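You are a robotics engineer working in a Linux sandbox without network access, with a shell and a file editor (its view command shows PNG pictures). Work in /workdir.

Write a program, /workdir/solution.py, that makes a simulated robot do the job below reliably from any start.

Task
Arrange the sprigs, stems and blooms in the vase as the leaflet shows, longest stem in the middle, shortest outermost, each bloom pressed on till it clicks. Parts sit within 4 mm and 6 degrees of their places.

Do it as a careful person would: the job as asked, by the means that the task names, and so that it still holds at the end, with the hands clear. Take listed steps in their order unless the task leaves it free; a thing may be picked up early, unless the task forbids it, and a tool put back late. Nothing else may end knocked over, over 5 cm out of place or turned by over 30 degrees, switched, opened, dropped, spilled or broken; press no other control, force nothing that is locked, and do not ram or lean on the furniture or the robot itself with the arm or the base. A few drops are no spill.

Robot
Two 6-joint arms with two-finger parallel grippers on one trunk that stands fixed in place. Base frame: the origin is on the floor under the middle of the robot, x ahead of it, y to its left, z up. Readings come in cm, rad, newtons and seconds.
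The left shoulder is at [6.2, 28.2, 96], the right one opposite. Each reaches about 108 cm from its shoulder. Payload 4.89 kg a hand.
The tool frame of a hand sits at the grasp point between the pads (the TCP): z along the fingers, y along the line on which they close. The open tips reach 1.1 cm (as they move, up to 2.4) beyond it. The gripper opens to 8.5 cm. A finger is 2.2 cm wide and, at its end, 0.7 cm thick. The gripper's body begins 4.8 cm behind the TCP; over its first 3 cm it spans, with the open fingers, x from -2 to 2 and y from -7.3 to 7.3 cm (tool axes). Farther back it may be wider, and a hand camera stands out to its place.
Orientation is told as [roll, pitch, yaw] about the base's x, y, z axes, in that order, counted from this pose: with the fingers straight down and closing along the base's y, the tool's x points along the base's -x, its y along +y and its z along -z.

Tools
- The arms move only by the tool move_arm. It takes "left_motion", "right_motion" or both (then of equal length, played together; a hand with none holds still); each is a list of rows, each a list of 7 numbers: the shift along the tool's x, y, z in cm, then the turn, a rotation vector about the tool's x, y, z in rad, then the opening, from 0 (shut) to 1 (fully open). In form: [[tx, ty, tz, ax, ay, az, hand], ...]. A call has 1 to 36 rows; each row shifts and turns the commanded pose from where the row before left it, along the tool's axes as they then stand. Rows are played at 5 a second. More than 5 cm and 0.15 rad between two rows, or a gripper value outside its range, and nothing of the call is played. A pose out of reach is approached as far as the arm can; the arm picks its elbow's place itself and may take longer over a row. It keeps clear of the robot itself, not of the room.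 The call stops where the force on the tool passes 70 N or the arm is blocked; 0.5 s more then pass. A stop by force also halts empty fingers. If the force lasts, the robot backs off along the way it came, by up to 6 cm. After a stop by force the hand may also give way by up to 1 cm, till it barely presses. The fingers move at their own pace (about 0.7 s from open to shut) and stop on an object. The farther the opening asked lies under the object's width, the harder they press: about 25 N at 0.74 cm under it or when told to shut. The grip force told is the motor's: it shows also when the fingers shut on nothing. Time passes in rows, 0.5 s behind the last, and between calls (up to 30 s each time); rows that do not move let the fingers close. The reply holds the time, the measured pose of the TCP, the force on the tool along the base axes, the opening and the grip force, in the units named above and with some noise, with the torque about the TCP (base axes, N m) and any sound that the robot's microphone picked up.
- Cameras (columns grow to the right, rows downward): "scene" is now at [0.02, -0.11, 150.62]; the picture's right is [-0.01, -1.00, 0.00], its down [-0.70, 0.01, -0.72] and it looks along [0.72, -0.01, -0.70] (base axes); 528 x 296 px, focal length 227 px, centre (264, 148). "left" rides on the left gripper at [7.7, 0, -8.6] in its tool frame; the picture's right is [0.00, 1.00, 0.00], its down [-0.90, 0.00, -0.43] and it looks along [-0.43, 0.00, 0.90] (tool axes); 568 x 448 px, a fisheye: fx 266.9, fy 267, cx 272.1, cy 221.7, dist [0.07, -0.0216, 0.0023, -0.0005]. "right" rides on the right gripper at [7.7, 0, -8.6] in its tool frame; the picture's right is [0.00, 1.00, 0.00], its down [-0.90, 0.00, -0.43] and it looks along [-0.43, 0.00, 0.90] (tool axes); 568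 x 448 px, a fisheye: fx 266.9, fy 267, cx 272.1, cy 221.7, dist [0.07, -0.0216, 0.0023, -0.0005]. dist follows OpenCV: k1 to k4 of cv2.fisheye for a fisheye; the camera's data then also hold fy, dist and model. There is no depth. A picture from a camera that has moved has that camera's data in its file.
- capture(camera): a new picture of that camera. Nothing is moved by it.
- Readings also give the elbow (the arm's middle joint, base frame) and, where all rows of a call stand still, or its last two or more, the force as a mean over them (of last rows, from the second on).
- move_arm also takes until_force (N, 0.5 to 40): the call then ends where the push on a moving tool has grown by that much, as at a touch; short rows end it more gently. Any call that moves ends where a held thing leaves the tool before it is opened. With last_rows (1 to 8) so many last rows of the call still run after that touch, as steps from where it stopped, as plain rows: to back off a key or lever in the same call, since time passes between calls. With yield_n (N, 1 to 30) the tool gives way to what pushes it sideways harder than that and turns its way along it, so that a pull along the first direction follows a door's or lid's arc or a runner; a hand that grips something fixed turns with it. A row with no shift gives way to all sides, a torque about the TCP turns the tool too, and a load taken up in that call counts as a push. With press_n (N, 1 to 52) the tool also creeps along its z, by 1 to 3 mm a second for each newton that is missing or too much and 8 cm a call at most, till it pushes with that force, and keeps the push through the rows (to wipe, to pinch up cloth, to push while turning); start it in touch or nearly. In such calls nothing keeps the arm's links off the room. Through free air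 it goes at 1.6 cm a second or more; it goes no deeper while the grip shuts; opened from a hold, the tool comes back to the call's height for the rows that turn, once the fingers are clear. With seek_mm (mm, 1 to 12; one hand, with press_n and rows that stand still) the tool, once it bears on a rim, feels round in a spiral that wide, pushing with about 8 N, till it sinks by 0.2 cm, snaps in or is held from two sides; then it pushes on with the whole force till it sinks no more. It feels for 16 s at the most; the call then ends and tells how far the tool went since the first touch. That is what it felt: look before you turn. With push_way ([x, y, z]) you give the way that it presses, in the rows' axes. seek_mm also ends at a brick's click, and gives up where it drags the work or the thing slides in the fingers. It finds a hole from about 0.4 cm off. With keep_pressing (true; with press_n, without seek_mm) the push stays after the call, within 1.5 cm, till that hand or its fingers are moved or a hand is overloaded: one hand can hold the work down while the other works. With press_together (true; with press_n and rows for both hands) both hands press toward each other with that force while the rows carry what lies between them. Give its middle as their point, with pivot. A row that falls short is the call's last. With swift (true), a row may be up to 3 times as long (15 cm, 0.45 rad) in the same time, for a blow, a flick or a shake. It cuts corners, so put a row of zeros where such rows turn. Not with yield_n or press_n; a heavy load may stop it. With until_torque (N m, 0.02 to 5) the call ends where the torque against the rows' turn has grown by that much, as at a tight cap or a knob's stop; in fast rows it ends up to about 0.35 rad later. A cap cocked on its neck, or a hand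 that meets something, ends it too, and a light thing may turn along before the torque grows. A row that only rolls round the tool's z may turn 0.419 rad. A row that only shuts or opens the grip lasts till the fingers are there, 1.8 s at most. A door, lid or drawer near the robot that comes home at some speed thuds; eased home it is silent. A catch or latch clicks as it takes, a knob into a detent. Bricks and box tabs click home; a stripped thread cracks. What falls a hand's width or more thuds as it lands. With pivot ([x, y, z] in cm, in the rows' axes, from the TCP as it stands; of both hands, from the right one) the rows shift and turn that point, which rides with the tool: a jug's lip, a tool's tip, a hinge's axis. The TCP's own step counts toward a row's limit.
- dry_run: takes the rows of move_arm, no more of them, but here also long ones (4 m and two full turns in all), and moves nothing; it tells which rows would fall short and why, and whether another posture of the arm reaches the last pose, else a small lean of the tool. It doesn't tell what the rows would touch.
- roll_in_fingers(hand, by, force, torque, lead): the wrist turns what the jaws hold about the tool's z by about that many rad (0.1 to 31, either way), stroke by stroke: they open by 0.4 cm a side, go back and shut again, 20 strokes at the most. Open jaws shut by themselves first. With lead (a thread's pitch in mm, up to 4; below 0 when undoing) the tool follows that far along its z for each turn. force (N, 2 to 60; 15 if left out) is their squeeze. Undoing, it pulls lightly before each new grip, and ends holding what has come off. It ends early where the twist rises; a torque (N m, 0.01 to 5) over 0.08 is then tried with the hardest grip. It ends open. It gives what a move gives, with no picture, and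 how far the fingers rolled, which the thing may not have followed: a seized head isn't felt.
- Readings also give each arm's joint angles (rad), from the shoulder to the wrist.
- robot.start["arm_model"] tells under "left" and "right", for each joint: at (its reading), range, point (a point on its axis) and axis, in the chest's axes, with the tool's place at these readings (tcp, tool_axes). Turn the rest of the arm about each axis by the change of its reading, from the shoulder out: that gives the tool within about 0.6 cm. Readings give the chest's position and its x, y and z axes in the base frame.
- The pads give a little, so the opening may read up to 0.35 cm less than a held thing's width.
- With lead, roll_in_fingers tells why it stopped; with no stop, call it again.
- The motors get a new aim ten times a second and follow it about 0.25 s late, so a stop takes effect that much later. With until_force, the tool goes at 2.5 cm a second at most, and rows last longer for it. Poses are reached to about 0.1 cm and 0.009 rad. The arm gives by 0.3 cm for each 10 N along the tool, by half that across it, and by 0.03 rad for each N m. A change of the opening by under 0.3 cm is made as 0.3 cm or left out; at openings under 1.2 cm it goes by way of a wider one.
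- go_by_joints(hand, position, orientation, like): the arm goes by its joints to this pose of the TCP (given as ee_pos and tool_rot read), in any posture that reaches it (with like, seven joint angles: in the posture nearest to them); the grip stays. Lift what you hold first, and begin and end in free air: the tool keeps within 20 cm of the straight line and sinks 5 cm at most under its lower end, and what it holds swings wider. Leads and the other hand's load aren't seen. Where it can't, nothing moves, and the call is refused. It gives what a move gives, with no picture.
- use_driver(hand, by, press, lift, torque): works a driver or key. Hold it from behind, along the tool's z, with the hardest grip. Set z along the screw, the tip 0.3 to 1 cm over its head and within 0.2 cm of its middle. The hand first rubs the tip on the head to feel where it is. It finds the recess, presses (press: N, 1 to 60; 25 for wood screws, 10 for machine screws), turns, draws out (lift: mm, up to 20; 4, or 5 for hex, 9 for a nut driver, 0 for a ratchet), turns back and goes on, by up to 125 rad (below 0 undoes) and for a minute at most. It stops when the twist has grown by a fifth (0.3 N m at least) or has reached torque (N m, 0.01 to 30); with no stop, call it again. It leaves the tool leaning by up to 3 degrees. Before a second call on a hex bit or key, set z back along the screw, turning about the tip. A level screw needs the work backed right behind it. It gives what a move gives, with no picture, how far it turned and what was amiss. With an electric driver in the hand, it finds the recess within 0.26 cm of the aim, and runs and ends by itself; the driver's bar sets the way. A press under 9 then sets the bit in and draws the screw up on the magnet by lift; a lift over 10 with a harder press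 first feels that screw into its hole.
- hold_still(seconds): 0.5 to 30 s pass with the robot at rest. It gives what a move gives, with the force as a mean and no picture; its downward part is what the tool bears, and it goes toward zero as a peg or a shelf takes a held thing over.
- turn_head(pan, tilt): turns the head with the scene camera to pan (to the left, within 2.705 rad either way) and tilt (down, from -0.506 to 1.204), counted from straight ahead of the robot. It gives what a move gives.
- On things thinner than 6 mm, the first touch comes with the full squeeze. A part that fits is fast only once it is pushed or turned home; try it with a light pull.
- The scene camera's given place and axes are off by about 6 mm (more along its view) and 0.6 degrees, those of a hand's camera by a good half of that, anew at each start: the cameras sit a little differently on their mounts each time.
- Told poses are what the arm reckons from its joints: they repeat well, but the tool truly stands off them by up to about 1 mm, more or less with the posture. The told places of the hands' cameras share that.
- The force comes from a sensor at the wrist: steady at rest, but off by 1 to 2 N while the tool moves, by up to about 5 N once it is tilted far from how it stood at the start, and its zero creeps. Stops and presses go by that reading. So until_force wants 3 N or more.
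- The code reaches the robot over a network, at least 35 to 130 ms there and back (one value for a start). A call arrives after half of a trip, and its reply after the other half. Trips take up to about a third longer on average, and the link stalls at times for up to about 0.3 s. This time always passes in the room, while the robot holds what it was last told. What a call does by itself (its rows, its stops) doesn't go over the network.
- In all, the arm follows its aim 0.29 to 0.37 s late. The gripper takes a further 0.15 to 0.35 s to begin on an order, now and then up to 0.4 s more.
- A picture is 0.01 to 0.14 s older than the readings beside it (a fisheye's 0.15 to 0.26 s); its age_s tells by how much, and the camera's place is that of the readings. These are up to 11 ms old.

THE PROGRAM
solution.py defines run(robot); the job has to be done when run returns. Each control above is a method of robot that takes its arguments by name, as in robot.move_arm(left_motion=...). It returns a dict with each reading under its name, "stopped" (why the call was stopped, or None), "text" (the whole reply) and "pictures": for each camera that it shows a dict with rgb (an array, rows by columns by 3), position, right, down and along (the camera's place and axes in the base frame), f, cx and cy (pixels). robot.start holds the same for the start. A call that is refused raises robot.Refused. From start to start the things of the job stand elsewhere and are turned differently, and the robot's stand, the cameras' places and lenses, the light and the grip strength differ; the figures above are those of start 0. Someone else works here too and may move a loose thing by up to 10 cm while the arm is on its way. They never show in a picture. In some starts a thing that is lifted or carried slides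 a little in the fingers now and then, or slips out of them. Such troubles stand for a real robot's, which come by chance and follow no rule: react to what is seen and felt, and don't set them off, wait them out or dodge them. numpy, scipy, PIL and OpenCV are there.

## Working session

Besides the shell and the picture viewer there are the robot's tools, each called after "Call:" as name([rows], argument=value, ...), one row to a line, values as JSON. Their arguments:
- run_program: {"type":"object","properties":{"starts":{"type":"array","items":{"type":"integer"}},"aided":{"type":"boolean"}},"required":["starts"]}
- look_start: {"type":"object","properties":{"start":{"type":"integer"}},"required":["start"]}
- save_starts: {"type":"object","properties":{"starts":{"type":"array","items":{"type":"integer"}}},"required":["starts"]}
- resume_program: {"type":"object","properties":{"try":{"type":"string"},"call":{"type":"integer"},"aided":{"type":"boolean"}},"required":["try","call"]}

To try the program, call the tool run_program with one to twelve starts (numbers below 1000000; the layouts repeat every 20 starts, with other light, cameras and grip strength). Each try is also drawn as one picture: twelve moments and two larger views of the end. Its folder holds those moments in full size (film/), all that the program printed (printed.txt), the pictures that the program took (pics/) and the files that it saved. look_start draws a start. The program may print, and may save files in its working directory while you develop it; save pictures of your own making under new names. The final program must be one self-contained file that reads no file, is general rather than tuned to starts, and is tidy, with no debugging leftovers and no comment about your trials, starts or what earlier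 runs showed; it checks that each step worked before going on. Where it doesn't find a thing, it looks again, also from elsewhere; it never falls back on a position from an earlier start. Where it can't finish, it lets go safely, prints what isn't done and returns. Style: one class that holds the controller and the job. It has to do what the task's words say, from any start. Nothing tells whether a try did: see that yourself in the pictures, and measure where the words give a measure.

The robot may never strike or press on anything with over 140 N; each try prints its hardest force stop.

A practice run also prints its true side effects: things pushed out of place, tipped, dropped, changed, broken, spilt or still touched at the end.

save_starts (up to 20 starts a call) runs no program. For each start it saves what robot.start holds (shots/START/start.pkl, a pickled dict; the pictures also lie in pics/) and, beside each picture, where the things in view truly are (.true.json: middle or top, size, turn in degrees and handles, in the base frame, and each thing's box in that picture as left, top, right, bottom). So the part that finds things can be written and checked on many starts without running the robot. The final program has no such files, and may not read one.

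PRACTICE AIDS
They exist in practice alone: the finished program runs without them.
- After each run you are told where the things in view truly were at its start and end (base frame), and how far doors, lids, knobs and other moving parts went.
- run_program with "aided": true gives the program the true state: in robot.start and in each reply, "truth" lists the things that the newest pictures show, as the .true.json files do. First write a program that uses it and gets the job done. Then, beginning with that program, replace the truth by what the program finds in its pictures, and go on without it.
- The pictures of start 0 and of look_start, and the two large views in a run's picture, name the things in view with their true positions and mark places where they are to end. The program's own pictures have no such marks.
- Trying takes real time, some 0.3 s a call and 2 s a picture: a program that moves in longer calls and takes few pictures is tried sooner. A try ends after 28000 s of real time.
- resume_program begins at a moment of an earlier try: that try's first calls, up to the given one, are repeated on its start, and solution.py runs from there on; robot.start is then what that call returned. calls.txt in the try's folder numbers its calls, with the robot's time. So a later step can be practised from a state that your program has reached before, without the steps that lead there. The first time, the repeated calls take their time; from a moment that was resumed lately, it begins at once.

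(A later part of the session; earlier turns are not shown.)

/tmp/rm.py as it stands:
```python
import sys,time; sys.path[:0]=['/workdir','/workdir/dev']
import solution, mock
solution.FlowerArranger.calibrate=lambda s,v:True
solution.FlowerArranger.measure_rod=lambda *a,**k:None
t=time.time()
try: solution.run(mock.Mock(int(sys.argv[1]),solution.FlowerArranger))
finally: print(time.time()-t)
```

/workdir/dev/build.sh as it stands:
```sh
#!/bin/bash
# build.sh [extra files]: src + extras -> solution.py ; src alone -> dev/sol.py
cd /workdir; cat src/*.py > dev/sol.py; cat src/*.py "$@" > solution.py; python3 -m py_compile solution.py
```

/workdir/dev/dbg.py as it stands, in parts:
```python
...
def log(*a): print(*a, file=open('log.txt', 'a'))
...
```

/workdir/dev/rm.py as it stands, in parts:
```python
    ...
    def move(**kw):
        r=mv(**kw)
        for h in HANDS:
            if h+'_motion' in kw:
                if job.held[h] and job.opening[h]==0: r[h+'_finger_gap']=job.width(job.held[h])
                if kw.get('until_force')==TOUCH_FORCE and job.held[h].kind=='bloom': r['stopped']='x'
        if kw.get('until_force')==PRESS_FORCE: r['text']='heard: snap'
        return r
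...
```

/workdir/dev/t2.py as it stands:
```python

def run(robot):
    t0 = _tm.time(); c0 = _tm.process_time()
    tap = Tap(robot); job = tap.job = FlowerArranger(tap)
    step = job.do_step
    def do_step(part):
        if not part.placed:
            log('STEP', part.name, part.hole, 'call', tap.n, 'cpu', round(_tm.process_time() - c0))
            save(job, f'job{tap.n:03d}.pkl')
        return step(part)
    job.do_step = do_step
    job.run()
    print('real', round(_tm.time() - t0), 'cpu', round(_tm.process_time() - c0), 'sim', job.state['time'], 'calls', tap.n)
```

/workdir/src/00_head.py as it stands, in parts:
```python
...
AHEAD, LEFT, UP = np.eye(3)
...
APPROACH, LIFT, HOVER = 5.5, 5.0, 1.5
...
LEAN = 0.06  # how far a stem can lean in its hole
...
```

```bash
cd /workdir && sed -i "s/==TOUCH_FORCE and job.held\[h\].kind/==TOUCH_FORCE and job.held[h] and job.held[h].kind/" dev/rm.py; (time python3 dev/rm.py 21 23 25 27 29 q) 2>&1 | cut -c1-150 > /tmp/o1.txt & (time python3 dev/rm.py 30 33 35 37 39 q) 2>&1 | cut -c1-150 > /tmp/o2.txt; wait; cat /tmp/o1.txt /tmp/o2.txt | grep -E "=====|False|FAIL|hand_over|lay_down|Error|line|real|SEARCH"
```

```text
===== 015_start25 vase [74.33  1.02] -165
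sprig   True cpu 3 sim 59 {'route': 10, 'meeting_place': 1, 'hand_over': 1, 'aim': 1, 'enter': 1}
short   True cpu 6 sim 57 {'route': 12, 'meeting_place': 1, 'hand_over': 1, 'route_FAIL': 1, 'aim': 1, 'enter': 1}
short   True cpu 9 sim 62 {'route': 13, 'meeting_place': 1, 'hand_over': 1, 'route_FAIL': 2, 'aim': 1, 'enter': 1}
medium  True cpu 6 sim 51 {'route': 11, 'meeting_place': 1, 'hand_over': 1, 'route_FAIL': 1, 'aim': 1, 'enter': 1}
medium  True cpu 6 sim 59 {'route': 12, 'meeting_place': 1, 'hand_over': 1, 'route_FAIL': 1, 'aim': 1, 'enter': 1}
long    True cpu 7 sim 57 {'route': 12, 'meeting_place': 1, 'hand_over': 1, 'route_FAIL': 1, 'aim': 1, 'enter': 1}
===== 016_start21 vase [85.67  9.66] -39
SEARCH
SEARCH
SEARCH
SEARCH
SEARCH
SEARCH
SEARCH
sprig   False cpu 1 sim 12 {'route': 1, 'lay_down': 1, 'lay_down_FAIL': 1}
purple  True cpu 3 sim 41 {'route': 7, 'route_FAIL': 1, 'aim': 1, 'enter': 1}
===== 016_start23 vase [85.3  10.58] 39
sprig   True cpu 6 sim 56 {'route': 10, 'meeting_place': 1, 'hand_over': 1, 'aim': 1, 'enter': 1}
SEARCH
SEARCH
SEARCH
SEARCH
SEARCH
SEARCH
SEARCH
sprig   False cpu 19 sim 25 {'route': 3, 'lay_down': 1, 'lay_down_FAIL': 1}
short   True cpu 10 sim 57 {'route': 12, 'meeting_place': 1, 'hand_over': 1, 'route_FAIL': 1, 'aim': 1, 'enter': 1}
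short   True cpu 6 sim 64 {'route': 11, 'meeting_place': 1, 'hand_over': 1, 'aim': 1, 'enter': 1}
medium  True cpu 7 sim 59 {'route': 10, 'meeting_place': 1, 'hand_over': 1, 'aim': 1, 'enter': 1}
medium  True cpu 5 sim 56 {'route': 11, 'meeting_place': 1, 'hand_over': 1, 'aim': 1, 'enter': 1}
purple  True cpu 11 sim 41 {'route': 5, 'aim': 1, 'route_FAIL': 1, 'enter': 1}
long    True cpu 12 sim 65 {'route': 11, 'meeting_place': 1, 'hand_over': 1, 'aim': 1, 'enter': 1}
orange  True cpu 5 sim 48 {'route': 7, 'route_FAIL': 1, 'aim': 1, 'enter': 1}
===== 016_start27 vase [78.64  7.08] 137
short   True cpu 10 sim 55 {'route': 11, 'meeting_place': 1, 'hand_over': 1, 'route_FAIL': 1, 'aim': 1, 'enter': 1}
medium  True cpu 6 sim 58 {'route': 12, 'meeting_place': 1, 'hand_over': 1, 'route_FAIL': 1, 'aim': 1, 'enter': 1}
medium  True cpu 9 sim 70 {'route': 13, 'meeting_place': 1, 'hand_over': 1, 'route_FAIL': 2, 'aim': 1, 'enter': 1}
===== 016_start29 vase [77.67  4.17] -105
SEARCH
SEARCH
SEARCH
SEARCH
SEARCH
SEARCH
SEARCH
sprig   False cpu 16 sim 24 {'route': 2, 'lay_down': 1, 'lay_down_FAIL': 1}
medium  True cpu 6 sim 62 {'route': 11, 'meeting_place': 1, 'hand_over': 1, 'aim': 1, 'enter': 1}
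real	4m53.390s
===== 016_start30 vase [72.3  13.96] -154
sprig   True cpu 11 sim 67 {'route': 18, 'route_FAIL': 7, 'aim': 3, 'aim_FAIL': 1, 'aim_apart': 1, 'enter': 1}
short   True cpu 8 sim 61 {'route': 11, 'meeting_place': 1, 'hand_over': 1, 'route_FAIL': 1, 'aim': 1, 'enter': 1}
short   True cpu 7 sim 55 {'route': 12, 'meeting_place': 1, 'hand_over': 1, 'route_FAIL': 1, 'aim': 1, 'enter': 1}
medium  True cpu 5 sim 56 {'route': 10, 'meeting_place': 1, 'hand_over': 1, 'aim': 1, 'enter': 1}
long    True cpu 6 sim 60 {'route': 11, 'meeting_place': 1, 'hand_over': 1, 'aim': 1, 'enter': 1}
===== 016_start33 vase [72.91  5.13] 171
short   True cpu 6 sim 59 {'route': 11, 'meeting_place': 1, 'hand_over': 1, 'aim': 1, 'enter': 1}
pink    True cpu 4 sim 41 {'route': 6, 'route_FAIL': 1, 'aim': 1, 'enter': 1}
medium  True cpu 10 sim 58 {'route': 12, 'meeting_place': 1, 'hand_over': 1, 'route_FAIL': 1, 'aim': 1, 'enter': 1}
long    True cpu 6 sim 60 {'route': 12, 'meeting_place': 1, 'hand_over': 1, 'route_FAIL': 1, 'aim': 1, 'enter': 1}
===== 016_start35 vase [84.05  6.94] 71
purple  True cpu 3 sim 47 {'route': 6, 'route_FAIL': 1, 'aim': 1, 'enter': 1}
===== 016_start37 vase [83.24 11.52] -41
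SEARCH
SEARCH
SEARCH
SEARCH
SEARCH
SEARCH
SEARCH
sprig   False cpu 11 sim 21 {'route': 3, 'lay_down': 1, 'lay_down_FAIL': 1}
short   True cpu 6 sim 53 {'route': 10, 'meeting_place': 1, 'hand_over': 1, 'aim': 1, 'enter': 1}
medium  True cpu 4 sim 56 {'route': 10, 'meeting_place': 1, 'hand_over': 1, 'aim': 1, 'enter': 1}
===== 016_start39 vase [80.16 10.74] 147
sprig   True cpu 7 sim 61 {'route': 12, 'meeting_place': 1, 'route_FAIL': 1, 'hand_over': 1, 'aim': 1, 'enter': 1}
short   True cpu 8 sim 60 {'route': 11, 'meeting_place': 1, 'hand_over': 1, 'aim': 1, 'enter': 1}
medium  True cpu 6 sim 52 {'route': 11, 'meeting_place': 1, 'hand_over': 1, 'route_FAIL': 1, 'aim': 1, 'enter': 1}
medium  True cpu 11 sim 65 {'route': 12, 'meeting_place': 1, 'hand_over': 1, 'route_FAIL': 1, 'aim': 1, 'enter': 1}
long    True cpu 10 sim 58 {'route': 13, 'meeting_place': 1, 'hand_over': 1, 'route_FAIL': 3, 'aim': 1, 'enter': 1}
orange  True cpu 6 sim 41 {'route': 7, 'route_FAIL': 2, 'aim': 1, 'enter': 1}
real	4m20.998s
```

```bash
cd /workdir && dev/build.sh dev/dbg.py dev/t2.py && rm -rf /tmp/src_024 && cp -r src /tmp/src_024; df -h /workdir | tail -1; du -sh runs; nohup bash -c 'for i in $(seq 1 40); do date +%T; free -m | sed -n 2p; ps aux --sort=-rss | head -4 | cut -c1-140; sleep 180; done' > /tmp/mon.txt 2>&1 &
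```

```text
/dev/vda        252G  3.8G   78G   5% /
2.4G	runs
```

Call:
run_program(starts=[21,23,24,25,27,28,29,30,33,34,35,37], aided=true)

```text
start 21: the program ran to its end; ended at 2176 s after 867 calls; force stops 0; side effects: none; picture: runs/024_start21/film.png
truly, at the start (base frame, cm): blue and white vase middle [85.8, 9.7, 77.2], turned -39.0 degrees; short flower stem middle [96.2, 38.3, 76.4], turned -74.0 degrees; medium flower stem middle [92.5, 51.3, 76.4], turned -74.0 degrees; long flower stem middle [94.9, 42.7, 76.4], turned -74.0 degrees; medium flower stem middle [97.4, 34.0, 76.4], turned -74.0 degrees; short flower stem middle [93.7, 47.0, 76.4], turned -74.0 degrees; leaf sprig middle [95.2, -18.1, 80.4], turned -159.0 degrees; leaf sprig middle [95.1, -25.9, 80.3], turned -134.0 degrees; pink bloom middle [86.9, -21.5, 76.8], turned 176.0 degrees; yellow bloom middle [78.0, -6.0, 76.8], turned -148.0 degrees; orange bloom middle [87.4, -13.5, 76.8], turned 176.0 degrees; purple bloom middle [83.5, -28.3, 76.8], turned -172.0 degrees; red bloom middle [75.3, -15.5, 75.5], turned 73.0 degrees; bloom board middle [87.6, -17.5, 75.5], turned -94.0 degrees
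truly, at the end (base frame, cm): blue and white vase middle [85.8, 9.7, 77.2], turned -39.0 degrees; short flower stem middle [93.1, 6.0, 82.1], turned -123.0 degrees; medium flower stem middle [83.8, 13.5, 83.6], turned -22.0 degrees; long flower stem middle [87.0, 10.9, 85.1], turned -59.0 degrees; medium flower stem middle [90.0, 8.5, 83.6], turned -126.0 degrees; short flower stem middle [80.7, 16.0, 82.1], turned -72.0 degrees; leaf sprig middle [89.5, 4.0, 81.9], turned 149.0 degrees; leaf sprig middle [79.9, 11.9, 82.0], turned -104.0 degrees; leaf sprig middle [84.5, 8.3, 81.9], turned -85.0 degrees; pink bloom middle [80.7, 16.0, 88.9], turned -156.0 degrees; yellow bloom middle [83.8, 13.5, 91.9], turned -141.0 degrees; orange bloom middle [87.1, 10.9, 94.9], turned -102.0 degrees; purple bloom middle [90.0, 8.4, 91.9], turned -143.0 degrees; red bloom middle [93.2, 6.0, 88.9], turned -5.0 degrees
All parts are in their places.
real 3758 cpu 237 sim 2175.9 calls 867

start 23: the program ran to its end; ended at 2160 s after 882 calls; force stops 0; side effects: none; picture: runs/024_start23/film.png
truly, at the start (base frame, cm): blue and white vase middle [85.3, 10.5, 77.2], turned 39.0 degrees; short flower stem middle [91.0, 32.5, 76.4], turned -89.0 degrees; medium flower stem middle [90.9, 46.0, 76.4], turned -89.0 degrees; long flower stem middle [91.0, 37.0, 76.4], turned -89.0 degrees; medium flower stem middle [91.1, 28.0, 76.4], turned -89.0 degrees; short flower stem middle [91.0, 41.5, 76.4], turned -89.0 degrees; leaf sprig middle [94.9, -10.8, 75.2], turned -79.0 degrees; leaf sprig middle [88.5, -14.3, 77.7], turned -77.0 degrees; leaf sprig middle [90.5, -26.4, 80.3], turned -130.0 degrees; pink bloom middle [83.6, -26.1, 76.8],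 turned -84.0 degrees; yellow bloom middle [73.9, -7.8, 76.8], turned -142.0 degrees; orange bloom middle [82.0, -14.5, 76.8], turned -180.0 degrees; purple bloom middle [72.7, -29.4, 76.8], turned -137.0 degrees; red bloom middle [72.6, -17.9, 76.8], turned -146.0 degrees
truly, at the end (base frame, cm): blue and white vase middle [85.3, 10.5, 77.2], turned 39.0 degrees; short flower stem middle [90.5, 16.9, 82.1], turned -102.0 degrees; medium flower stem middle [81.2, 9.2, 83.6], turned -70.0 degrees; long flower stem middle [84.1, 11.9, 85.1], turned -107.0 degrees; medium flower stem middle [87.3, 14.3, 83.6], turned -98.0 degrees; short flower stem middle [78.0, 6.8, 82.1], turned -121.0 degrees; leaf sprig middle [91.1, 12.9, 81.9], turned -51.0 degrees; leaf sprig middle [82.2, 4.6, 81.9], turned 120.0 degrees; leaf sprig middle [87.0, 9.1, 81.9], turned -154.0 degrees; pink bloom middle [77.9, 6.8, 88.9], turned -60.0 degrees; yellow bloom middle [81.3, 8.9, 91.9], turned -126.0 degrees; orange bloom middle [84.1, 11.8, 94.9], turned -86.0 degrees; purple bloom middle [87.3, 14.3, 91.9], turned -117.0 degrees; red bloom middle [90.5, 16.9, 88.9], turned -123.0 degrees
Not done: the yellow bloom may lean
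real 3685 cpu 226 sim 2160.4 calls 882

start 24: the program crashed; ended at 5407 s after 1746 calls; force stops 0; side effects: none; picture: runs/024_start24/film.png
truly, at the start (base frame, cm): blue and white vase middle [79.0, 0.3, 77.2], turned 7.0 degrees; short flower stem middle [88.7, 38.5, 76.4], turned -92.0 degrees; medium flower stem middle [89.3, 52.0, 76.4], turned -92.0 degrees; long flower stem middle [88.9, 43.0, 76.4], turned -92.0 degrees; medium flower stem middle [88.5, 34.0, 76.4], turned -92.0 degrees; short flower stem middle [89.1, 47.5, 76.4], turned -92.0 degrees; leaf sprig middle [94.2, 0.1, 75.2], turned 80.0 degrees; leaf sprig middle [90.1, -18.6, 80.4], turned -155.0 degrees; leaf sprig middle [90.5, -26.4, 80.3], turned -130.0 degrees; pink bloom middle [82.0, -22.5, 76.8], turned 180.0 degrees; yellow bloom middle [75.0, -10.5, 76.8], turned 180.0 degrees; orange bloom middle [82.8, -11.4, 76.8], turned -106.0 degrees; purple bloom middle [72.3, -31.9, 75.9], turned -112.0 degrees; red bloom middle [72.7, -19.8, 76.8], turned 69.0 degrees; bloom board middle [82.5, -18.5, 75.5], turned -90.0 degrees; stem board middle [88.9, 43.0, 75.2], turned -92.0 degrees
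truly, at the end (base frame, cm): blue and white vase middle [77.9, 1.0, 77.2], turned 11.0 degrees; short flower stem middle [85.3, 4.3, 82.2], turned -97.0 degrees; medium flower stem middle [81.7, 3.3, 83.6], turned -97.0 degrees; long flower stem middle [77.8, 2.5, 85.1], turned -164.0 degrees; medium flower stem middle [73.8, 2.1, 83.6], turned 113.0 degrees; short flower stem middle [69.8, 1.4, 82.1], turned -31.0 degrees; leaf sprig middle [83.9, -0.1, 81.9], turned 11.0 degrees; leaf sprig middle [72.6, -2.2, 82.0], turned -171.0 degrees; leaf sprig middle [78.5, -1.0, 81.9], turned -152.0 degrees; pink bloom middle [70.0, 1.6, 88.9], turned -152.0 degrees; yellow bloom middle [74.0, 2.2, 91.9], turned 167.0 degrees; orange bloom middle [78.2, 2.3, 94.9], turned -101.0 degrees; purple bloom middle [82.0, 3.0, 91.9], turned -73.0 degrees; red bloom middle [85.1, 4.3, 88.9], turned 88.0 degrees; bloom board middle [82.4, -18.5, 75.5], turned -90.0 degrees; flower leaflet middle [120.6, 6.8, 87.3], turned -91.0 degrees
Traceback (most recent call last):
  File "solution.py", line 1927, in run
    job.run()
    ~~~~~~~^^
  File "solution.py", line 1872, in run
    self.arrange()
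    ~~~~~~~~~~~~^^
  File "solution.py", line 1864, in arrange
    touched = [self.perfect(part) for part in placed if part.kind == "bloom"]
               ~~~~~~~~~~~~^^^^^^
  File "solution.py", line 1824, in perfect
    return self.stand_up(bloom) or touched
           ~~~~~~~~~~~~~^^^^^^^
  File "solution.py", line 1808, in stand_up
    lean = self.lean_of(bloom)
  File "solution.py", line 1758, in lean_of
    if self.measure_stem(views, stem, False):
       ~~~~~~~~~~~~~~~~~^^^^^^^^^^^^^^^^^^^^
  File "solution.py", line 1607, in measure_stem
    frame = self.align_rod(views, stem.frame, (top - 5.6, top - 0.3), [(top, -1)] * bare, top if bare else None)
  File "solution.py", line 938, in align_rod
    for view in views if np.linalg.norm(view.frame[:3, 3] - frame[:3, 3]) < 50]
                                                            ~~~~~^^^^^^^
TypeError: 'NoneType' object is not subscriptable

start 25: the program ran to its end; ended at 1509 s after 622 calls; force stops 0; side effects: none; picture: runs/024_start25/film.png
truly, at the start (base frame, cm): blue and white vase middle [74.3, 1.0, 77.2], turned -165.0 degrees; short flower stem middle [83.9, 29.2, 76.4], turned -102.0 degrees; medium flower stem middle [86.6, 42.4, 76.4], turned -102.0 degrees; long flower stem middle [84.8, 33.6, 76.4], turned -102.0 degrees; medium flower stem middle [83.0, 24.7, 76.4], turned -102.0 degrees; short flower stem middle [85.7, 38.0, 76.4], turned -102.0 degrees; leaf sprig middle [90.5, -12.8, 75.2], turned 94.0 degrees; leaf sprig middle [78.0, -25.5, 75.6], turned 72.0 degrees; leaf sprig middle [85.5, -31.4, 80.3], turned -130.0 degrees; pink bloom middle [77.0, -27.5, 76.8], turned 180.0 degrees; yellow bloom middle [65.3, -14.7, 75.6], turned -143.0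 degrees; orange bloom middle [76.3, -13.0, 76.4], turned 30.0 degrees; purple bloom middle [68.5, -36.1, 75.9], turned 126.0 degrees; red bloom middle [68.3, -23.0, 76.4], turned 173.0 degrees; bloom board middle [77.5, -23.5, 75.5], turned -90.0 degrees; stem board middle [84.8, 33.6, 75.2], turned -102.0 degrees
truly, at the end (base frame, cm): blue and white vase middle [74.3, 1.0, 77.2], turned -165.0 degrees; short flower stem middle [82.4, 1.2, 82.1], turned -82.0 degrees; medium flower stem middle [70.9, -1.9, 83.6], turned -100.0 degrees; long flower stem middle [74.7, -0.8, 85.1], turned 161.0 degrees; medium flower stem middle [78.7, 0.3, 83.6], turned -154.0 degrees; short flower stem middle [67.0, -2.9, 82.1], turned -149.0 degrees; leaf sprig middle [67.8, 1.3, 82.0], turned 89.0 degrees; leaf sprig middle [79.4, 4.4, 82.0], turned 92.0 degrees; leaf sprig middle [73.6, 3.6, 81.9], turned -83.0 degrees; pink bloom middle [82.5, 1.2, 88.9], turned -157.0 degrees; yellow bloom middle [78.7, 0.3, 91.9], turned 7.0 degrees; orange bloom middle [74.6, -0.8, 94.9], turned -74.0 degrees; purple bloom middle [70.9, -1.9, 91.9], turned 149.0 degrees; red bloom middle [67.0, -2.9, 88.9], turned -64.0 degrees
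All parts are in their places.
real 2776 cpu 160 sim 1508.7 calls 622

start 27: the program ran to its end; ended at 1454 s after 588 calls; force stops 0; side effects: none; picture: runs/024_start27/film.png
truly, at the start (base frame, cm): blue and white vase middle [78.7, 7.2, 77.2], turned 137.0 degrees; short flower stem middle [81.7, 35.6, 76.4], turned -106.0 degrees; medium flower stem middle [85.4, 48.6, 76.4], turned -106.0 degrees; long flower stem middle [82.9, 40.0, 76.4], turned -106.0 degrees; medium flower stem middle [80.4, 31.3, 76.4], turned -106.0 degrees; short flower stem middle [84.2, 44.3, 76.4], turned -106.0 degrees; leaf sprig middle [79.1, -9.1, 75.6], turned 132.0 degrees; leaf sprig middle [86.1, -23.6, 80.4], turned -152.0 degrees; leaf sprig middle [86.9, -31.4, 80.3], turned -127.0 degrees; pink bloom middle [78.2, -28.0, 76.8], turned -177.0 degrees; yellow bloom middle [67.6, -15.5, 76.8], turned 142.0 degrees; orange bloom middle [77.8, -20.0, 76.8], turned -177.0 degrees; purple bloom middle [70.3, -33.6, 76.8], turned -81.0 degrees; red bloom middle [67.9, -23.7, 76.8], turned -2.0 degrees; bloom board middle [78.5, -24.0, 75.5], turned -87.0 degrees
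truly, at the end (base frame, cm): blue and white vase middle [78.7, 7.2, 77.2], turned 137.0 degrees; short flower stem middle [83.3, 0.3, 82.1], turned -94.0 degrees; medium flower stem middle [80.5, 3.1, 83.7], turned -43.0 degrees; long flower stem middle [77.5, 5.9, 85.1], turned -59.0 degrees; medium flower stem middle [74.6, 8.6, 83.6], turned 127.0 degrees; short flower stem middle [71.7, 11.3, 82.1], turned -69.0 degrees; leaf sprig middle [76.1, 12.9, 82.0], turned -133.0 degrees; leaf sprig middle [80.2, 8.6, 82.0], turned 88.0 degrees; leaf sprig middle [84.4, 4.6, 82.0], turned 5.0 degrees; pink bloom middle [83.3, 0.2, 88.9], turned -162.0 degrees; yellow bloom middle [80.6, 3.0, 91.9], turned 166.0 degrees; orange bloom middle [77.5, 5.9, 94.9], turned -159.0 degrees; purple bloom middle [74.6, 8.6, 91.9], turned -45.0 degrees; red bloom middle [71.7, 11.2, 88.9], turned 15.0 degrees
All parts are in their places.
real 2675 cpu 176 sim 1454.0 calls 588

start 28: the program ran to its end; ended at 1734 s after 740 calls; force stops 0; side effects: none; picture: runs/024_start28/film.png
truly, at the start (base frame, cm): blue and white vase middle [82.4, 11.3, 77.2], turned -8.0 degrees; short flower stem middle [90.2, 30.8, 76.4], turned -82.0 degrees; medium flower stem middle [88.3, 44.2, 76.4], turned -82.0 degrees; long flower stem middle [89.6, 35.3, 76.4], turned -82.0 degrees; medium flower stem middle [90.9, 26.3, 76.4], turned -82.0 degrees; short flower stem middle [88.9, 39.7, 76.4], turned -82.0 degrees; leaf sprig middle [92.8, -2.9, 75.2], turned 110.0 degrees; leaf sprig middle [90.2, -18.0, 80.4], turned -152.0 degrees; leaf sprig middle [91.1, -25.8, 80.3], turned -127.0 degrees; pink bloom middle [82.4, -22.4, 76.8], turned -177.0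 degrees; yellow bloom middle [79.6, -5.5, 75.9], turned 79.0 degrees; orange bloom middle [71.6, -28.9, 75.9], turned 31.0 degrees; purple bloom middle [82.6, -30.0, 76.8], turned -48.0 degrees; red bloom middle [75.2, -18.8, 76.8], turned -177.0 degrees
truly, at the end (base frame, cm): blue and white vase middle [82.4, 11.3, 77.2], turned -8.0 degrees; short flower stem middle [74.8, 14.2, 82.1], turned -101.0 degrees; medium flower stem middle [78.6, 13.7, 83.6], turned -111.0 degrees; long flower stem middle [82.7, 13.2, 85.1], turned -117.0 degrees; medium flower stem middle [86.7, 12.5, 83.6], turned 169.0 degrees; short flower stem middle [90.6, 12.1, 82.1], turned -107.0 degrees; leaf sprig middle [88.3, 8.6, 81.9], turned -139.0 degrees; leaf sprig middle [76.2, 9.7, 82.0], turned 79.0 degrees; leaf sprig middle [82.2, 9.5, 82.0], turned -124.0 degrees; pink bloom middle [74.8, 14.2, 88.9], turned -156.0 degrees; yellow bloom middle [78.6, 13.7, 91.9], turned 93.0 degrees; orange bloom middle [82.8, 13.2, 94.9], turned 60.0 degrees; purple bloom middle [86.7, 12.5, 91.9], turned -24.0 degrees; red bloom middle [90.6, 12.1, 88.9], turned 154.0 degrees
All parts are in their places.
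real 3100 cpu 182 sim 1734.0 calls 740

start 29: the program ran to its end; ended at 1101 s after 455 calls; force stops 0; side effects: none; picture: runs/024_start29/film.png
truly, at the start (base frame, cm): blue and white vase middle [77.6, 4.2, 77.2], turned -105.0 degrees; short flower stem middle [78.0, 29.7, 76.4], turned -80.0 degrees; medium flower stem middle [75.6, 43.0, 76.4], turned -80.0 degrees; long flower stem middle [77.2, 34.1, 76.4], turned -80.0 degrees; medium flower stem middle [78.8, 25.3, 76.4], turned -80.0 degrees; short flower stem middle [76.4, 38.6, 76.4], turned -80.0 degrees; leaf sprig middle [79.1, -12.5, 75.6], turned 94.0 degrees; leaf sprig middle [82.8, -24.0, 80.4], turned -151.0 degrees; leaf sprig middle [83.7, -31.8, 80.3], turned -126.0 degrees; pink bloom middle [75.0, -28.5, 76.8], turned -176.0 degrees; yellow bloom middle [69.5, -13.6, 76.8], turned -170.0 degrees; orange bloom middle [74.5, -20.5, 76.8], turned -176.0 degrees; purple bloom middle [68.7, -35.9, 76.8], turned -127.0 degrees; red bloom middle [65.3, -26.8, 76.8], turned 86.0 degrees; bloom board middle [75.2, -24.5, 75.5], turned -86.0 degrees; stem board middle [77.2, 34.1, 75.2], turned -80.0 degrees
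truly, at the end (base frame, cm): blue and white vase middle [77.6, 4.2, 77.2], turned -105.0 degrees; short flower stem middle [81.5, 11.4, 82.1], turned 161.0 degrees; medium flower stem middle [78.3, -0.2, 83.6], turned -41.0 degrees; long flower stem middle [79.4, 3.8, 85.1], turned -71.0 degrees; medium flower stem middle [80.5, 7.6, 83.6], turned -45.0 degrees; short flower stem middle [77.3, -4.1, 82.1], turned -97.0 degrees; leaf sprig middle [74.2, -0.8, 82.0], turned -157.0 degrees; leaf sprig middle [77.1, 10.1, 81.9], turned 81.0 degrees; leaf sprig middle [75.6, 5.2, 81.9], turned -116.0 degrees; pink bloom middle [81.5, 11.4, 88.9], turned -154.0 degrees; yellow bloom middle [80.4, 7.6, 91.9], turned -156.0 degrees; orange bloom middle [79.5, 3.7, 94.9], turned -160.0 degrees; purple bloom middle [78.4, -0.3, 91.9], turned -97.0 degrees; red bloom middle [77.3, -4.1, 88.9], turned 101.0 degrees; stem board middle [77.2, 34.1, 75.2], turned -80.0 degrees; bloom board middle [75.3, -24.5, 75.5], turned -86.0 degrees
All parts are in their places.
real 2143 cpu 153 sim 1101.1 calls 455

start 30: the program ran to its end; ended at 1603 s after 677 calls; force stops 0; side effects: none; picture: runs/024_start30/film.png
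truly, at the start (base frame, cm): blue and white vase middle [72.3, 13.9, 77.2], turned -154.0 degrees; short flower stem middle [78.2, 43.2, 76.4], turned -99.0 degrees; medium flower stem middle [80.3, 56.6, 76.4], turned -99.0 degrees; long flower stem middle [78.9, 47.7, 76.4], turned -99.0 degrees; medium flower stem middle [77.5, 38.8, 76.4], turned -99.0 degrees; short flower stem middle [79.6, 52.1, 76.4], turned -99.0 degrees; leaf sprig middle [89.4, 8.7, 75.2], turned 80.0 degrees; leaf sprig middle [78.1, -7.8, 75.6], turned -130.0 degrees; leaf sprig middle [84.3, -22.0, 80.3], turned -131.0 degrees; pink bloom middle [76.7, -20.4, 76.8], turned -173.0 degrees; yellow bloom middle [68.8, -7.5, 76.8], turned 92.0 degrees; orange bloom middle [77.5, 0.8, 75.5], turned -23.0 degrees; purple bloom middle [67.3, -25.6, 76.8], turned -8.0 degrees; red bloom middle [66.3, -15.0, 76.8], turned -78.0 degrees; stem board middle [78.9, 47.7, 75.2], turned -99.0 degrees; bloom board middle [76.5, -13.9, 75.5], turned -91.0 degrees
truly, at the end (base frame, cm): blue and white vase middle [72.3, 13.9, 77.2], turned -154.0 degrees; short flower stem middle [80.3, 15.8, 82.1], turned -110.0 degrees; medium flower stem middle [69.5, 10.4, 83.6], turned -118.0 degrees; long flower stem middle [73.1, 12.4, 85.1], turned -154.0 degrees; medium flower stem middle [76.7, 14.1, 83.6], turned -88.0 degrees; short flower stem middle [65.9, 8.7, 82.1], turned -75.0 degrees; leaf sprig middle [65.7, 13.2, 82.0], turned 30.0 degrees; leaf sprig middle [76.6, 18.0, 81.9], turned 58.0 degrees; leaf sprig middle [71.2, 16.0, 82.0], turned -38.0 degrees; pink bloom middle [80.3, 15.8, 88.9], turned -147.0 degrees; yellow bloom middle [76.7, 14.2, 91.9], turned 114.0 degrees; orange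 bloom middle [73.2, 12.4, 94.9], turned -87.0 degrees; purple bloom middle [69.5, 10.3, 91.9], turned 17.0 degrees; red bloom middle [65.9, 8.7, 88.9], turned -60.0 degrees
All parts are in their places.
real 2961 cpu 190 sim 1603.2 calls 677

start 33: the program ran to its end; ended at 1834 s after 748 calls; force stops 0; side effects: none; picture: runs/024_start33/film.png
truly, at the start (base frame, cm): blue and white vase middle [72.8, 5.2, 77.2], turned 171.0 degrees; short flower stem middle [78.7, 31.4, 76.4], turned -93.0 degrees; medium flower stem middle [79.4, 44.9, 76.4], turned -93.0 degrees; long flower stem middle [78.9, 35.9, 76.4], turned -93.0 degrees; medium flower stem middle [78.4, 27.0, 76.4], turned -93.0 degrees; short flower stem middle [79.1, 40.4, 76.4], turned -93.0 degrees; leaf sprig middle [94.3, -9.0, 75.2], turned 139.0 degrees; leaf sprig middle [85.2, -24.0, 80.4], turned -154.0 degrees; leaf sprig middle [85.8, -31.8, 80.3], turned -129.0 degrees; pink bloom middle [77.2, -28.1, 76.8], turned -179.0 degrees; yellow bloom middle [77.9, -10.9, 75.9], turned -177.0 degrees; orange bloom middle [70.4, -14.0, 76.8], turned -108.0 degrees; purple bloom middle [67.3, -37.9, 75.5], turned -113.0 degrees; red bloom middle [67.2, -29.2, 76.8], turned -2.0 degrees; bloom board middle [77.7, -24.1, 75.5], turned -89.0 degrees; stem board middle [78.9, 35.9, 75.2], turned -93.0 degrees
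truly, at the end (base frame, cm): blue and white vase middle [72.8, 5.2, 77.2], turned 171.0 degrees; short flower stem middle [80.4, 2.1, 82.1], turned -147.0 degrees; medium flower stem middle [76.5, 2.7, 83.6], turned 178.0 degrees; long flower stem middle [72.5, 3.4, 85.1], turned -117.0 degrees; medium flower stem middle [68.6, 4.0, 83.6], turned 172.0 degrees; short flower stem middle [64.6, 4.6, 82.1], turned -97.0 degrees; leaf sprig middle [67.2, 8.7, 82.0], turned -64.0 degrees; leaf sprig middle [72.9, 7.1, 81.9], turned 27.0 degrees; leaf sprig middle [78.6, 6.2, 81.9], turned 28.0 degrees; pink bloom middle [80.4, 2.1, 88.9], turned -142.0 degrees; yellow bloom middle [76.5, 2.6, 91.9], turned -164.0 degrees; orange bloom middle [72.4, 3.4, 94.9], turned -88.0 degrees; purple bloom middle [68.8, 3.9, 91.9], turned 42.0 degrees; red bloom middle [64.6, 4.6, 88.9], turned 25.0 degrees; stem board middle [78.9, 35.9, 75.2], turned -93.0 degrees
All parts are in their places.
real 3198 cpu 197 sim 1834.3 calls 748

start 34: the program ran to its end; ended at 2160 s after 824 calls; force stops 0; side effects: none; picture: runs/024_start34/film.png
truly, at the start (base frame, cm): blue and white vase middle [78.5, 12.7, 77.2], turned -152.0 degrees; short flower stem middle [89.9, 36.1, 76.4], turned -99.0 degrees; medium flower stem middle [92.0, 49.4, 76.4], turned -99.0 degrees; long flower stem middle [90.6, 40.5, 76.4], turned -99.0 degrees; medium flower stem middle [89.3, 31.6, 76.4], turned -99.0 degrees; short flower stem middle [91.3, 45.0, 76.4], turned -99.0 degrees; leaf sprig middle [99.1, -9.3, 75.2], turned -46.0 degrees; leaf sprig middle [91.1, -19.4, 80.4], turned -155.0 degrees; leaf sprig middle [91.5, -27.2, 80.3], turned -130.0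 degrees; pink bloom middle [83.1, -23.3, 76.8], turned -180.0 degrees; yellow bloom middle [74.8, -5.9, 75.5], turned 175.0 degrees; orange bloom middle [83.0, -15.3, 76.8], turned -180.0 degrees; purple bloom middle [81.8, -7.8, 76.8], turned -79.0 degrees; red bloom middle [73.5, -19.6, 76.8], turned 160.0 degrees; bloom board middle [83.5, -19.3, 75.5], turned -90.0 degrees
truly, at the end (base frame, cm): blue and white vase middle [78.5, 12.7, 77.2], turned -152.0 degrees; short flower stem middle [72.3, 7.2, 82.2], turned -143.0 degrees; medium flower stem middle [75.7, 9.2, 83.7], turned -114.0 degrees; long flower stem middle [79.3, 11.0, 85.1], turned -117.0 degrees; medium flower stem middle [83.0, 12.9, 83.6], turned -79.0 degrees; short flower stem middle [86.4, 14.8, 82.1], turned -117.0 degrees; leaf sprig middle [71.9, 12.1, 81.9], turned -63.0 degrees; leaf sprig middle [83.1, 17.2, 81.9], turned 163.0 degrees; leaf sprig middle [77.8, 14.9, 81.9], turned -123.0 degrees; pink bloom middle [86.4, 14.8, 88.9], turned -159.0 degrees; yellow bloom middle [83.0, 12.8, 91.9], turned 154.0 degrees; orange bloom middle [79.3, 10.9, 94.9], turned -166.0 degrees; purple bloom middle [75.6, 9.1, 91.9], turned -65.0 degrees; red bloom middle [72.1, 7.2, 88.9], turned -180.0 degrees
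All parts are in their places.
real 4137 cpu 320 sim 2159.7 calls 824

start 35: the program ran to its end; ended at 1933 s after 830 calls; force stops 0; side effects: none; picture: runs/024_start35/film.png
truly, at the start (base frame, cm): blue and white vase middle [84.1, 7.0, 77.2], turned 71.0 degrees; short flower stem middle [96.0, 33.2, 76.4], turned -63.0 degrees; medium flower stem middle [89.8, 45.2, 76.4], turned -63.0 degrees; long flower stem middle [93.9, 37.2, 76.4], turned -63.0 degrees; medium flower stem middle [98.0, 29.2, 76.4], turned -63.0 degrees; short flower stem middle [91.9, 41.2, 76.4], turned -63.0 degrees; leaf sprig middle [99.4, 10.1, 75.2], turned 145.0 degrees; leaf sprig middle [95.1, -18.0, 80.4], turned -152.0 degrees; leaf sprig middle [95.9, -25.8, 80.3], turned -127.0 degrees; pink bloom middle [87.2, -22.4, 76.8], turned -177.0 degrees; yellow bloom middle [74.7, -8.8, 75.5], turned 71.0 degrees; orange bloom middle [87.0, -11.1, 76.8], turned -83.0 degrees; purple bloom middle [76.2, -27.3, 75.9], turned -140.0 degrees; red bloom middle [80.0, -18.7, 76.8], turned -177.0 degrees
truly, at the end (base frame, cm): blue and white vase middle [84.1, 7.0, 77.2], turned 71.0 degrees; short flower stem middle [79.9, 0.0, 82.1], turned -88.0 degrees; medium flower stem middle [83.8, 11.3, 83.6], turned -29.0 degrees; long flower stem middle [82.5, 7.5, 85.1], turned -19.0 degrees; medium flower stem middle [81.2, 3.7, 83.6], turned -37.0 degrees; short flower stem middle [84.9, 15.1, 82.1], turned -74.0 degrees; leaf sprig middle [87.9, 11.9, 82.0], turned 22.0 degrees; leaf sprig middle [84.7, 0.6, 81.9], turned 161.0 degrees; leaf sprig middle [86.6, 6.6, 81.9], turned -135.0 degrees; pink bloom middle [79.9, 0.0, 88.9], turned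 -160.0 degrees; yellow bloom middle [81.1, 3.8, 91.9], turned -18.0 degrees; orange bloom middle [82.5, 7.6, 94.9], turned -73.0 degrees; purple bloom middle [83.9, 11.2, 91.9], turned -115.0 degrees; red bloom middle [84.9, 15.1, 88.9], turned -149.0 degrees
All parts are in their places.
real 3382 cpu 179 sim 1932.7 calls 830

start 37: the program ran to its end; ended at 1610 s after 669 calls; force stops 0; side effects: none; picture: runs/024_start37/film.png
truly, at the start (base frame, cm): blue and white vase middle [83.2, 11.5, 77.2], turned -41.0 degrees; short flower stem middle [94.7, 35.6, 76.4], turned -86.0 degrees; medium flower stem middle [93.9, 49.0, 76.4], turned -86.0 degrees; long flower stem middle [94.4, 40.1, 76.4], turned -86.0 degrees; medium flower stem middle [95.0, 31.1, 76.4], turned -86.0 degrees; short flower stem middle [94.1, 44.6, 76.4], turned -86.0 degrees; leaf sprig middle [103.6, 7.3, 75.2], turned 117.0 degrees; leaf sprig middle [91.1, -12.8, 75.6], turned 3.0 degrees; leaf sprig middle [95.6, -26.3, 80.3], turned -130.0 degrees; pink bloom middle [86.9, -24.8, 76.8], turned 98.0 degrees; yellow bloom middle [80.1, -10.5, 76.8], turned 180.0 degrees; orange bloom middle [87.1, -14.5, 76.8], turned -179.0 degrees; purple bloom middle [75.3, -26.9, 75.9], turned 45.0 degrees; red bloom middle [76.9, -18.2, 76.8], turned 120.0 degrees
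truly, at the end (base frame, cm): blue and white vase middle [83.2, 11.5, 77.2], turned -41.0 degrees; short flower stem middle [78.4, 18.0, 82.2], turned -79.0 degrees; medium flower stem middle [81.4, 15.6, 83.6], turned -14.0 degrees; long flower stem middle [84.4, 12.9, 85.1], turned -131.0 degrees; medium flower stem middle [87.4, 10.3, 83.6], turned -122.0 degrees; short flower stem middle [90.5, 7.6, 82.1], turned -113.0 degrees; leaf sprig middle [86.1, 5.9, 82.0], turned 5.0 degrees; leaf sprig middle [77.1, 14.3, 81.9], turned -66.0 degrees; leaf sprig middle [82.1, 10.2, 81.9], turned -118.0 degrees; pink bloom middle [78.3, 17.8, 88.9], turned 124.0 degrees; yellow bloom middle [81.3, 15.7, 91.9], turned -161.0 degrees; orange bloom middle [84.5, 12.9, 94.9], turned -158.0 degrees; purple bloom middle [87.4, 10.3, 91.9], turned 63.0 degrees; red bloom middle [90.5, 7.6, 88.9], turned 142.0 degrees
All parts are in their places.
real 2877 cpu 192 sim 1610.4 calls 669
```

```bash
cd /workdir; sed -n 20,40p /tmp/mon.txt | cut -c1-150; cat > dev/sm.sh <<'EOF'
#!/bin/bash
# sm.sh rundir : one line per step
grep -E "^[0-9]+ (move|capture)|^STEP|ENTER|^AIM|^LEAN|^NUDGE|^TIP|^PUSH|LOST|moved|hand-over|^APART|^LAY|FINISH|INSPECT|^PLAN|^HOVER|thud" runs/$1/log.txt | sed -E "s/array//g; s/np.float64//g; s/[][(),']/ /g; s/  */ /g" | awk '
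/^[0-9]+ (move|capture)/{c=$1; if($0~/thud/) printf " THUD@%s", c; if($0~/held thing left/) printf " LEFT@%s", c; if($0~/70 N|blocked/) printf " HARD@%s", c; next}
/^STEP/{printf "\n%s %s:", c, $2; n=$2} /^PLAN/{printf " P%.1f%s", $9, substr($10,1,1)} /^HOVER/{if($3=="inf") printf " Hinf"}
/^AIM/{printf " A%s%s", $2, ($NF=="None"?"x":"")} /ENTER/{if($(NF-1)=="True"&&$NF>.5) printf " in"; else printf " %s%s", ($(NF-1)=="True"?"f":""), $NF}
/^LEAN/{if($2!=n){printf " | %s %s", c, $2; n=$2}; if($3=="None") printf " L?"; else printf " L%.2f", sqrt($3*$3+$4*$4)} /^NUDGE/{printf " n"} /^TIP/{printf " TIP"} /^PUSH/{printf " PUSH%.1f", $3}
/LOST/{printf " LOST@%s", c} /^ moved/{printf " moved-%s@%s", $2, c} /hand-over/{printf " HO%s", ($NF=="None"?"x":"")} /^APART/{printf " APART"} /^LAY/{printf " LAY"}
/FINISH/{if($4<.8||$4=="nan") printf " F%.1f", $4; if($3=="False" && $2~/pink|red|yellow|purple|orange/) printf " NOCLICK"} /INSPECT/{if($3<.85||$3=="nan") printf " I-%s%.1f", $2, $3} END{print ""}'
EOF
chmod +x dev/sm.sh; dev/sm.sh 024_start24 | cut -c1-900
```

```text
Mem:            3984        3755         252          13         202         229
USER       PID %CPU %MEM    VSZ   RSS TTY      STAT START   TIME COMMAND
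21:52:41
Mem:            3984        3722         236          13         255         262
USER       PID %CPU %MEM    VSZ   RSS TTY      STAT START   TIME COMMAND
21:55:41
Mem:            3984        3736         211          13         265         248
USER       PID %CPU %MEM    VSZ   RSS TTY      STAT START   TIME COMMAND
21:58:41
Mem:            3984        3784         172          13         257         200
USER       PID %CPU %MEM    VSZ   RSS TTY      STAT START   TIME COMMAND

50 sprig: P1.1r A2 A4 in
75 sprig: P1.3r A2 in
94 sprig: P10.1r Hinf HO A2 in
125 short: P2.5l Hinf HO A2 A4 -0.1 -0.1 in
166 short: P2.7l LEFT@172 LOST@172 P2.8l Hinf HO A2 in
210 pink: P0.2r A2x A4 0.45 L0.76 n L0.06
257 red: P0.6l A2 0.53 L0.36 n TIP L0.04
306 medium: P2.7l LEFT@312 LOST@312 P2.6l A2 A4 in
346 medium: P3.2l Hinf HO A2 in
378 yellow: P0.3l A2 -0.05 -0.07 0.52 L0.39 n L0.29 n L0.16
433 purple: P0.7r A2 0.39 L0.55 n L0.16
474 long: P2.7l A2 A4 APART A2 in
521 orange: P0.6r A2 0.62 L0.09 | 551 pink L0.54 n L0.17 | 566 red L0.53 n L0.49 n L0.07 | 597 yellow L1.65 n TIP L1.29 n L? | 635 purple L0.14 | 639 orange L0.24 | 652 pink L0.38 n L0.28 n L0.39 n L0.21 | 699 red L0.04 | 708 yellow L? | 712 purple L0.13 | 716 orange L0.22 | 729 pink L0.21 | 733 red L0.05 | 737 yellow L2.00 n TIP L3.19 n TIP L4.28 n TIP L4.31 n TIP L2.53 | 823 purple L0.65 n TIP L2.52 n TIP L1.49 n TIP L1.49 n TIP L0.71 | 919 orange L1.80 n LEFT@924 L0.64 n L0.55 n L0.46 n L0.45 I-sprig0.7 I-sprig0.7 I-sprig0.7 I-short0.7 I-short0.4 I-red0.6 I-medium0.6 I-medium0.7 I-long0.8
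974 short: moved-short@1485 P0.0l | 1687 pink L1.38 n L0.79 n L0.72 n L0.86 n L0.78
```

```bash
cd /workdir && pkill -f "seq 1 40"; for s in 21 23 25 27 28 29; do echo "=== $s"; dev/sm.sh 024_start$s | cut -c1-900; done
```

```text
=== 21

43 sprig: P1.2r A2 in LEFT@64
66 sprig: P1.7r A2 in
86 sprig: P0.0l P2.3r LAY P0.0l P2.0r LAY THUD@108 P10.8r Hinf HO A2 in
148 short: P2.7l Hinf HO A2 in
178 short: P3.0l Hinf HO A2 in
210 pink: P0.9r A2 0.51 L0.13
235 red: P1.3r A2x A4x APART A2 0.52 L0.10
279 medium: P4.1l Hinf HO A2 in
310 medium: P4.3l Hinf HO A2 in
343 yellow: P0.3l A2 0.63 L0.14
373 purple: P1.1r A2 0.41 L0.50 n L0.04
413 long: P4.6l Hinf HO A2 A2 A4 in
454 orange: P1.0l A2 0.51 NOCLICK PUSH0.7 L1.47 n TIP L0.63 n L0.12 | 533 pink L0.07 | 538 red L0.13 | 543 yellow L0.30 n L0.43 n TIP L0.18 | 577 purple L0.12 | 581 orange L1.23 n TIP L0.43 n TIP L1.35 n TIP L0.85 n TIP L0.46 | 682 pink L? | 686 red L0.06 | 690 yellow L0.13 | 694 purple L0.10 | 698 orange L0.49 n TIP L1.24 n TIP L0.84 n TIP L0.25 | 773 pink L0.12 | 777 red L0.01 | 782 yellow L0.10 | 786 purple L0.13 | 790 orange L0.30 n TIP L0.66 n L0.24 | 839 pink L0.12 | 845 red L0.05 | 849 yellow L0.13 | 853 purple L0.07 | 857 orange L0.26
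=== 23

43 sprig: P1.2r A2 in LEFT@62
64 sprig: P3.5r Hinf HO A2 in
94 sprig: P0.0l P3.3r LAY P6.5l A2 in
144 short: P2.5l Hinf HO A2 in
176 short: P3.1l Hinf HO A2 in
207 pink: P0.5r A2 0.58 L0.37 n L0.08
250 red: P0.6l A2 0.63 L0.40 n TIP L0.18
295 medium: P2.7l Hinf HO A2 in F0.0
336 medium: P3.3l Hinf HO A2 in
366 yellow: P0.3l A2 -0.03 -0.04 -0.03 -0.06 0.57 L0.77 n L0.08
421 purple: P1.0l A2 A4 A2x A4 -0.15 -0.15 0.46 L0.56 n L0.64 n L0.58 n L0.58 n L0.16
519 long: P3.3l Hinf HO A2 in
551 orange: P0.6l LEFT@559 LOST@559 P5.3r Hinf HO Hinf HO A2 A4 0.5 L0.24 | 622 pink L0.05 | 626 red L0.13 | 631 yellow L0.13 | 635 purple L0.61 n TIP L0.10 | 661 orange L0.13 | 674 pink L0.03 | 678 red L0.03 | 682 yellow L1.54 n TIP L0.49 n L0.26 | 712 purple L0.09 | 716 orange L0.12 | 730 pink L0.08 | 734 red L0.01 | 739 yellow L1.38 n L2.29 n L1.47 n L1.71 n L2.20 | 789 purple L0.12 | 793 orange L0.15 | 806 pink L0.17 | 810 red L0.03 | 814 yellow L2.69 n L2.30 n L1.39 n L2.37 n L2.29 | 868 purple L0.11 | 872 orange L0.21
=== 25

43 sprig: P1.2r A2 in
63 sprig: P7.1r Hinf HO A2 in
94 sprig: P4.7r A2 in
117 short: P2.7l Hinf HO A2 in
152 short: P2.5l Hinf HO A2 in
186 pink: P0.7r A2 0.57 L0.28 n L0.13
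226 red: P0.8l moved-red@229 P1.1r A2 0.61 L0.28
267 medium: P2.9l Hinf HO A2 in
298 medium: P2.7l Hinf HO A2 in F0.4
339 yellow: P1.5l A2x A4 0.58 L0.13
370 purple: P0.3r A2 0.55 L0.31 n L0.33 n L0.30 n L0.49 n L0.13
455 long: P2.8l Hinf HO A2 in F0.8
495 orange: P1.4r A2 A4 0.43 L0.18 | 532 pink L0.46 n L0.12 | 549 red L0.04 | 553 yellow L0.64 n TIP L0.06 | 579 purple L0.11 | 583 orange L0.15 | 596 pink L0.14 | 600 red L0.07 | 604 yellow L0.01 | 608 purple L0.09 | 612 orange L0.17
=== 27

43 sprig: P1.2r A2 in
62 sprig: P1.3r A2 Hinf Hinf Hinf Hinf Hinf Hinf Hinf Hinf LAY P7.9r A2 in LEFT@107
109 sprig: P1.8l A2 in
130 short: P2.6l Hinf HO A2 in
165 short: P2.4l Hinf HO A2 in
197 pink: P0.7r A2 0.53 L0.59 n L0.19
234 red: P0.3r A2 0.46 L0.43 n L0.16
275 medium: P3.3l Hinf HO A2 in
309 medium: P3.1l Hinf HO A2 in F0.4
349 yellow: P0.3l A2 0.59 L0.30 n L0.19
384 purple: P0.4r A2 0.52 L0.38 n L0.33 n L0.06
437 long: P3.1l A2 in
458 orange: P0.6l A2 0.6 L0.18 | 488 pink L0.27 | 492 red L0.28 | 496 yellow L0.21 | 500 purple L0.41 n L0.37 n TIP L0.07 | 537 orange L0.74 n L0.02 | 562 pink L0.06 | 566 red L0.13 | 570 yellow L0.20 | 574 purple L0.01 | 578 orange L0.06
=== 28

44 sprig: P1.2r A2 in
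63 sprig: P1.3r A2 in LEFT@84
86 sprig: P5.4l A2 in LEFT@110
112 short: P2.6l Hinf HO A2 in
143 short: P2.9l Hinf HO A2 in
177 pink: P0.7r A2 0.54 L0.33 n L0.10
218 red: P0.6l A2 A2x A4 0.6 L0.13
254 medium: P2.8l LOST@259 P2.9l Hinf HO A2 in
311 medium: P3.8l Hinf HO A2 in
346 yellow: P0.2l A2 A4 0.55 L0.18
376 purple: P1.1r moved-purple@380 P1.1r A2 0.43 L0.56 n L0.18
425 long: P3.5l Hinf HO A2 in
457 orange: P1.0l A2 0.06 0.39 NOCLICK PUSH0.4 L0.61 n L0.26 | 514 pink L0.09 | 523 red L0.39 n L0.11 | 543 yellow L0.12 | 547 purple L0.21 | 551 orange L0.33 n L0.70 n L0.24 | 585 pink L0.09 | 589 red L0.15 | 593 yellow L0.03 | 597 purple L0.14 | 601 orange L0.34 n L0.70 n L0.22 | 637 pink L0.13 | 641 red L0.10 | 645 yellow L0.13 | 649 purple L0.17 | 653 orange L0.34 n L0.69 n L0.23 | 687 pink L0.11 | 691 red L0.13 | 695 yellow L0.21 | 699 purple L0.12 | 703 orange L0.30 n L0.69 n L0.16
=== 29

43 sprig: P1.2r A2 in
62 sprig: P1.6l A2 in
86 sprig: P0.0l P1.2r LAY P9.2r A2 in
126 short: P2.4l A2 in
146 short: P2.5l Hinf HO A2 in
179 pink: P0.7r A2 0.55 L0.05
204 red: P0.3r A2 0.63 L0.11
229 medium: P3.3l Hinf HO A2 in
261 medium: P2.9l Hinf HO A2 in F0.4
303 yellow: P0.3l A2 0.54 L0.04
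330 purple: P0.3r A2 0.55 L0.07
359 long: P3.3l Hinf HO A2 in F0.8
400 orange: P0.6l A2 0.52 L0.06 | 429 pink L0.08 | 433 red L0.09 | 437 yellow L0.06 | 441 purple L0.15 | 445 orange L0.09
```

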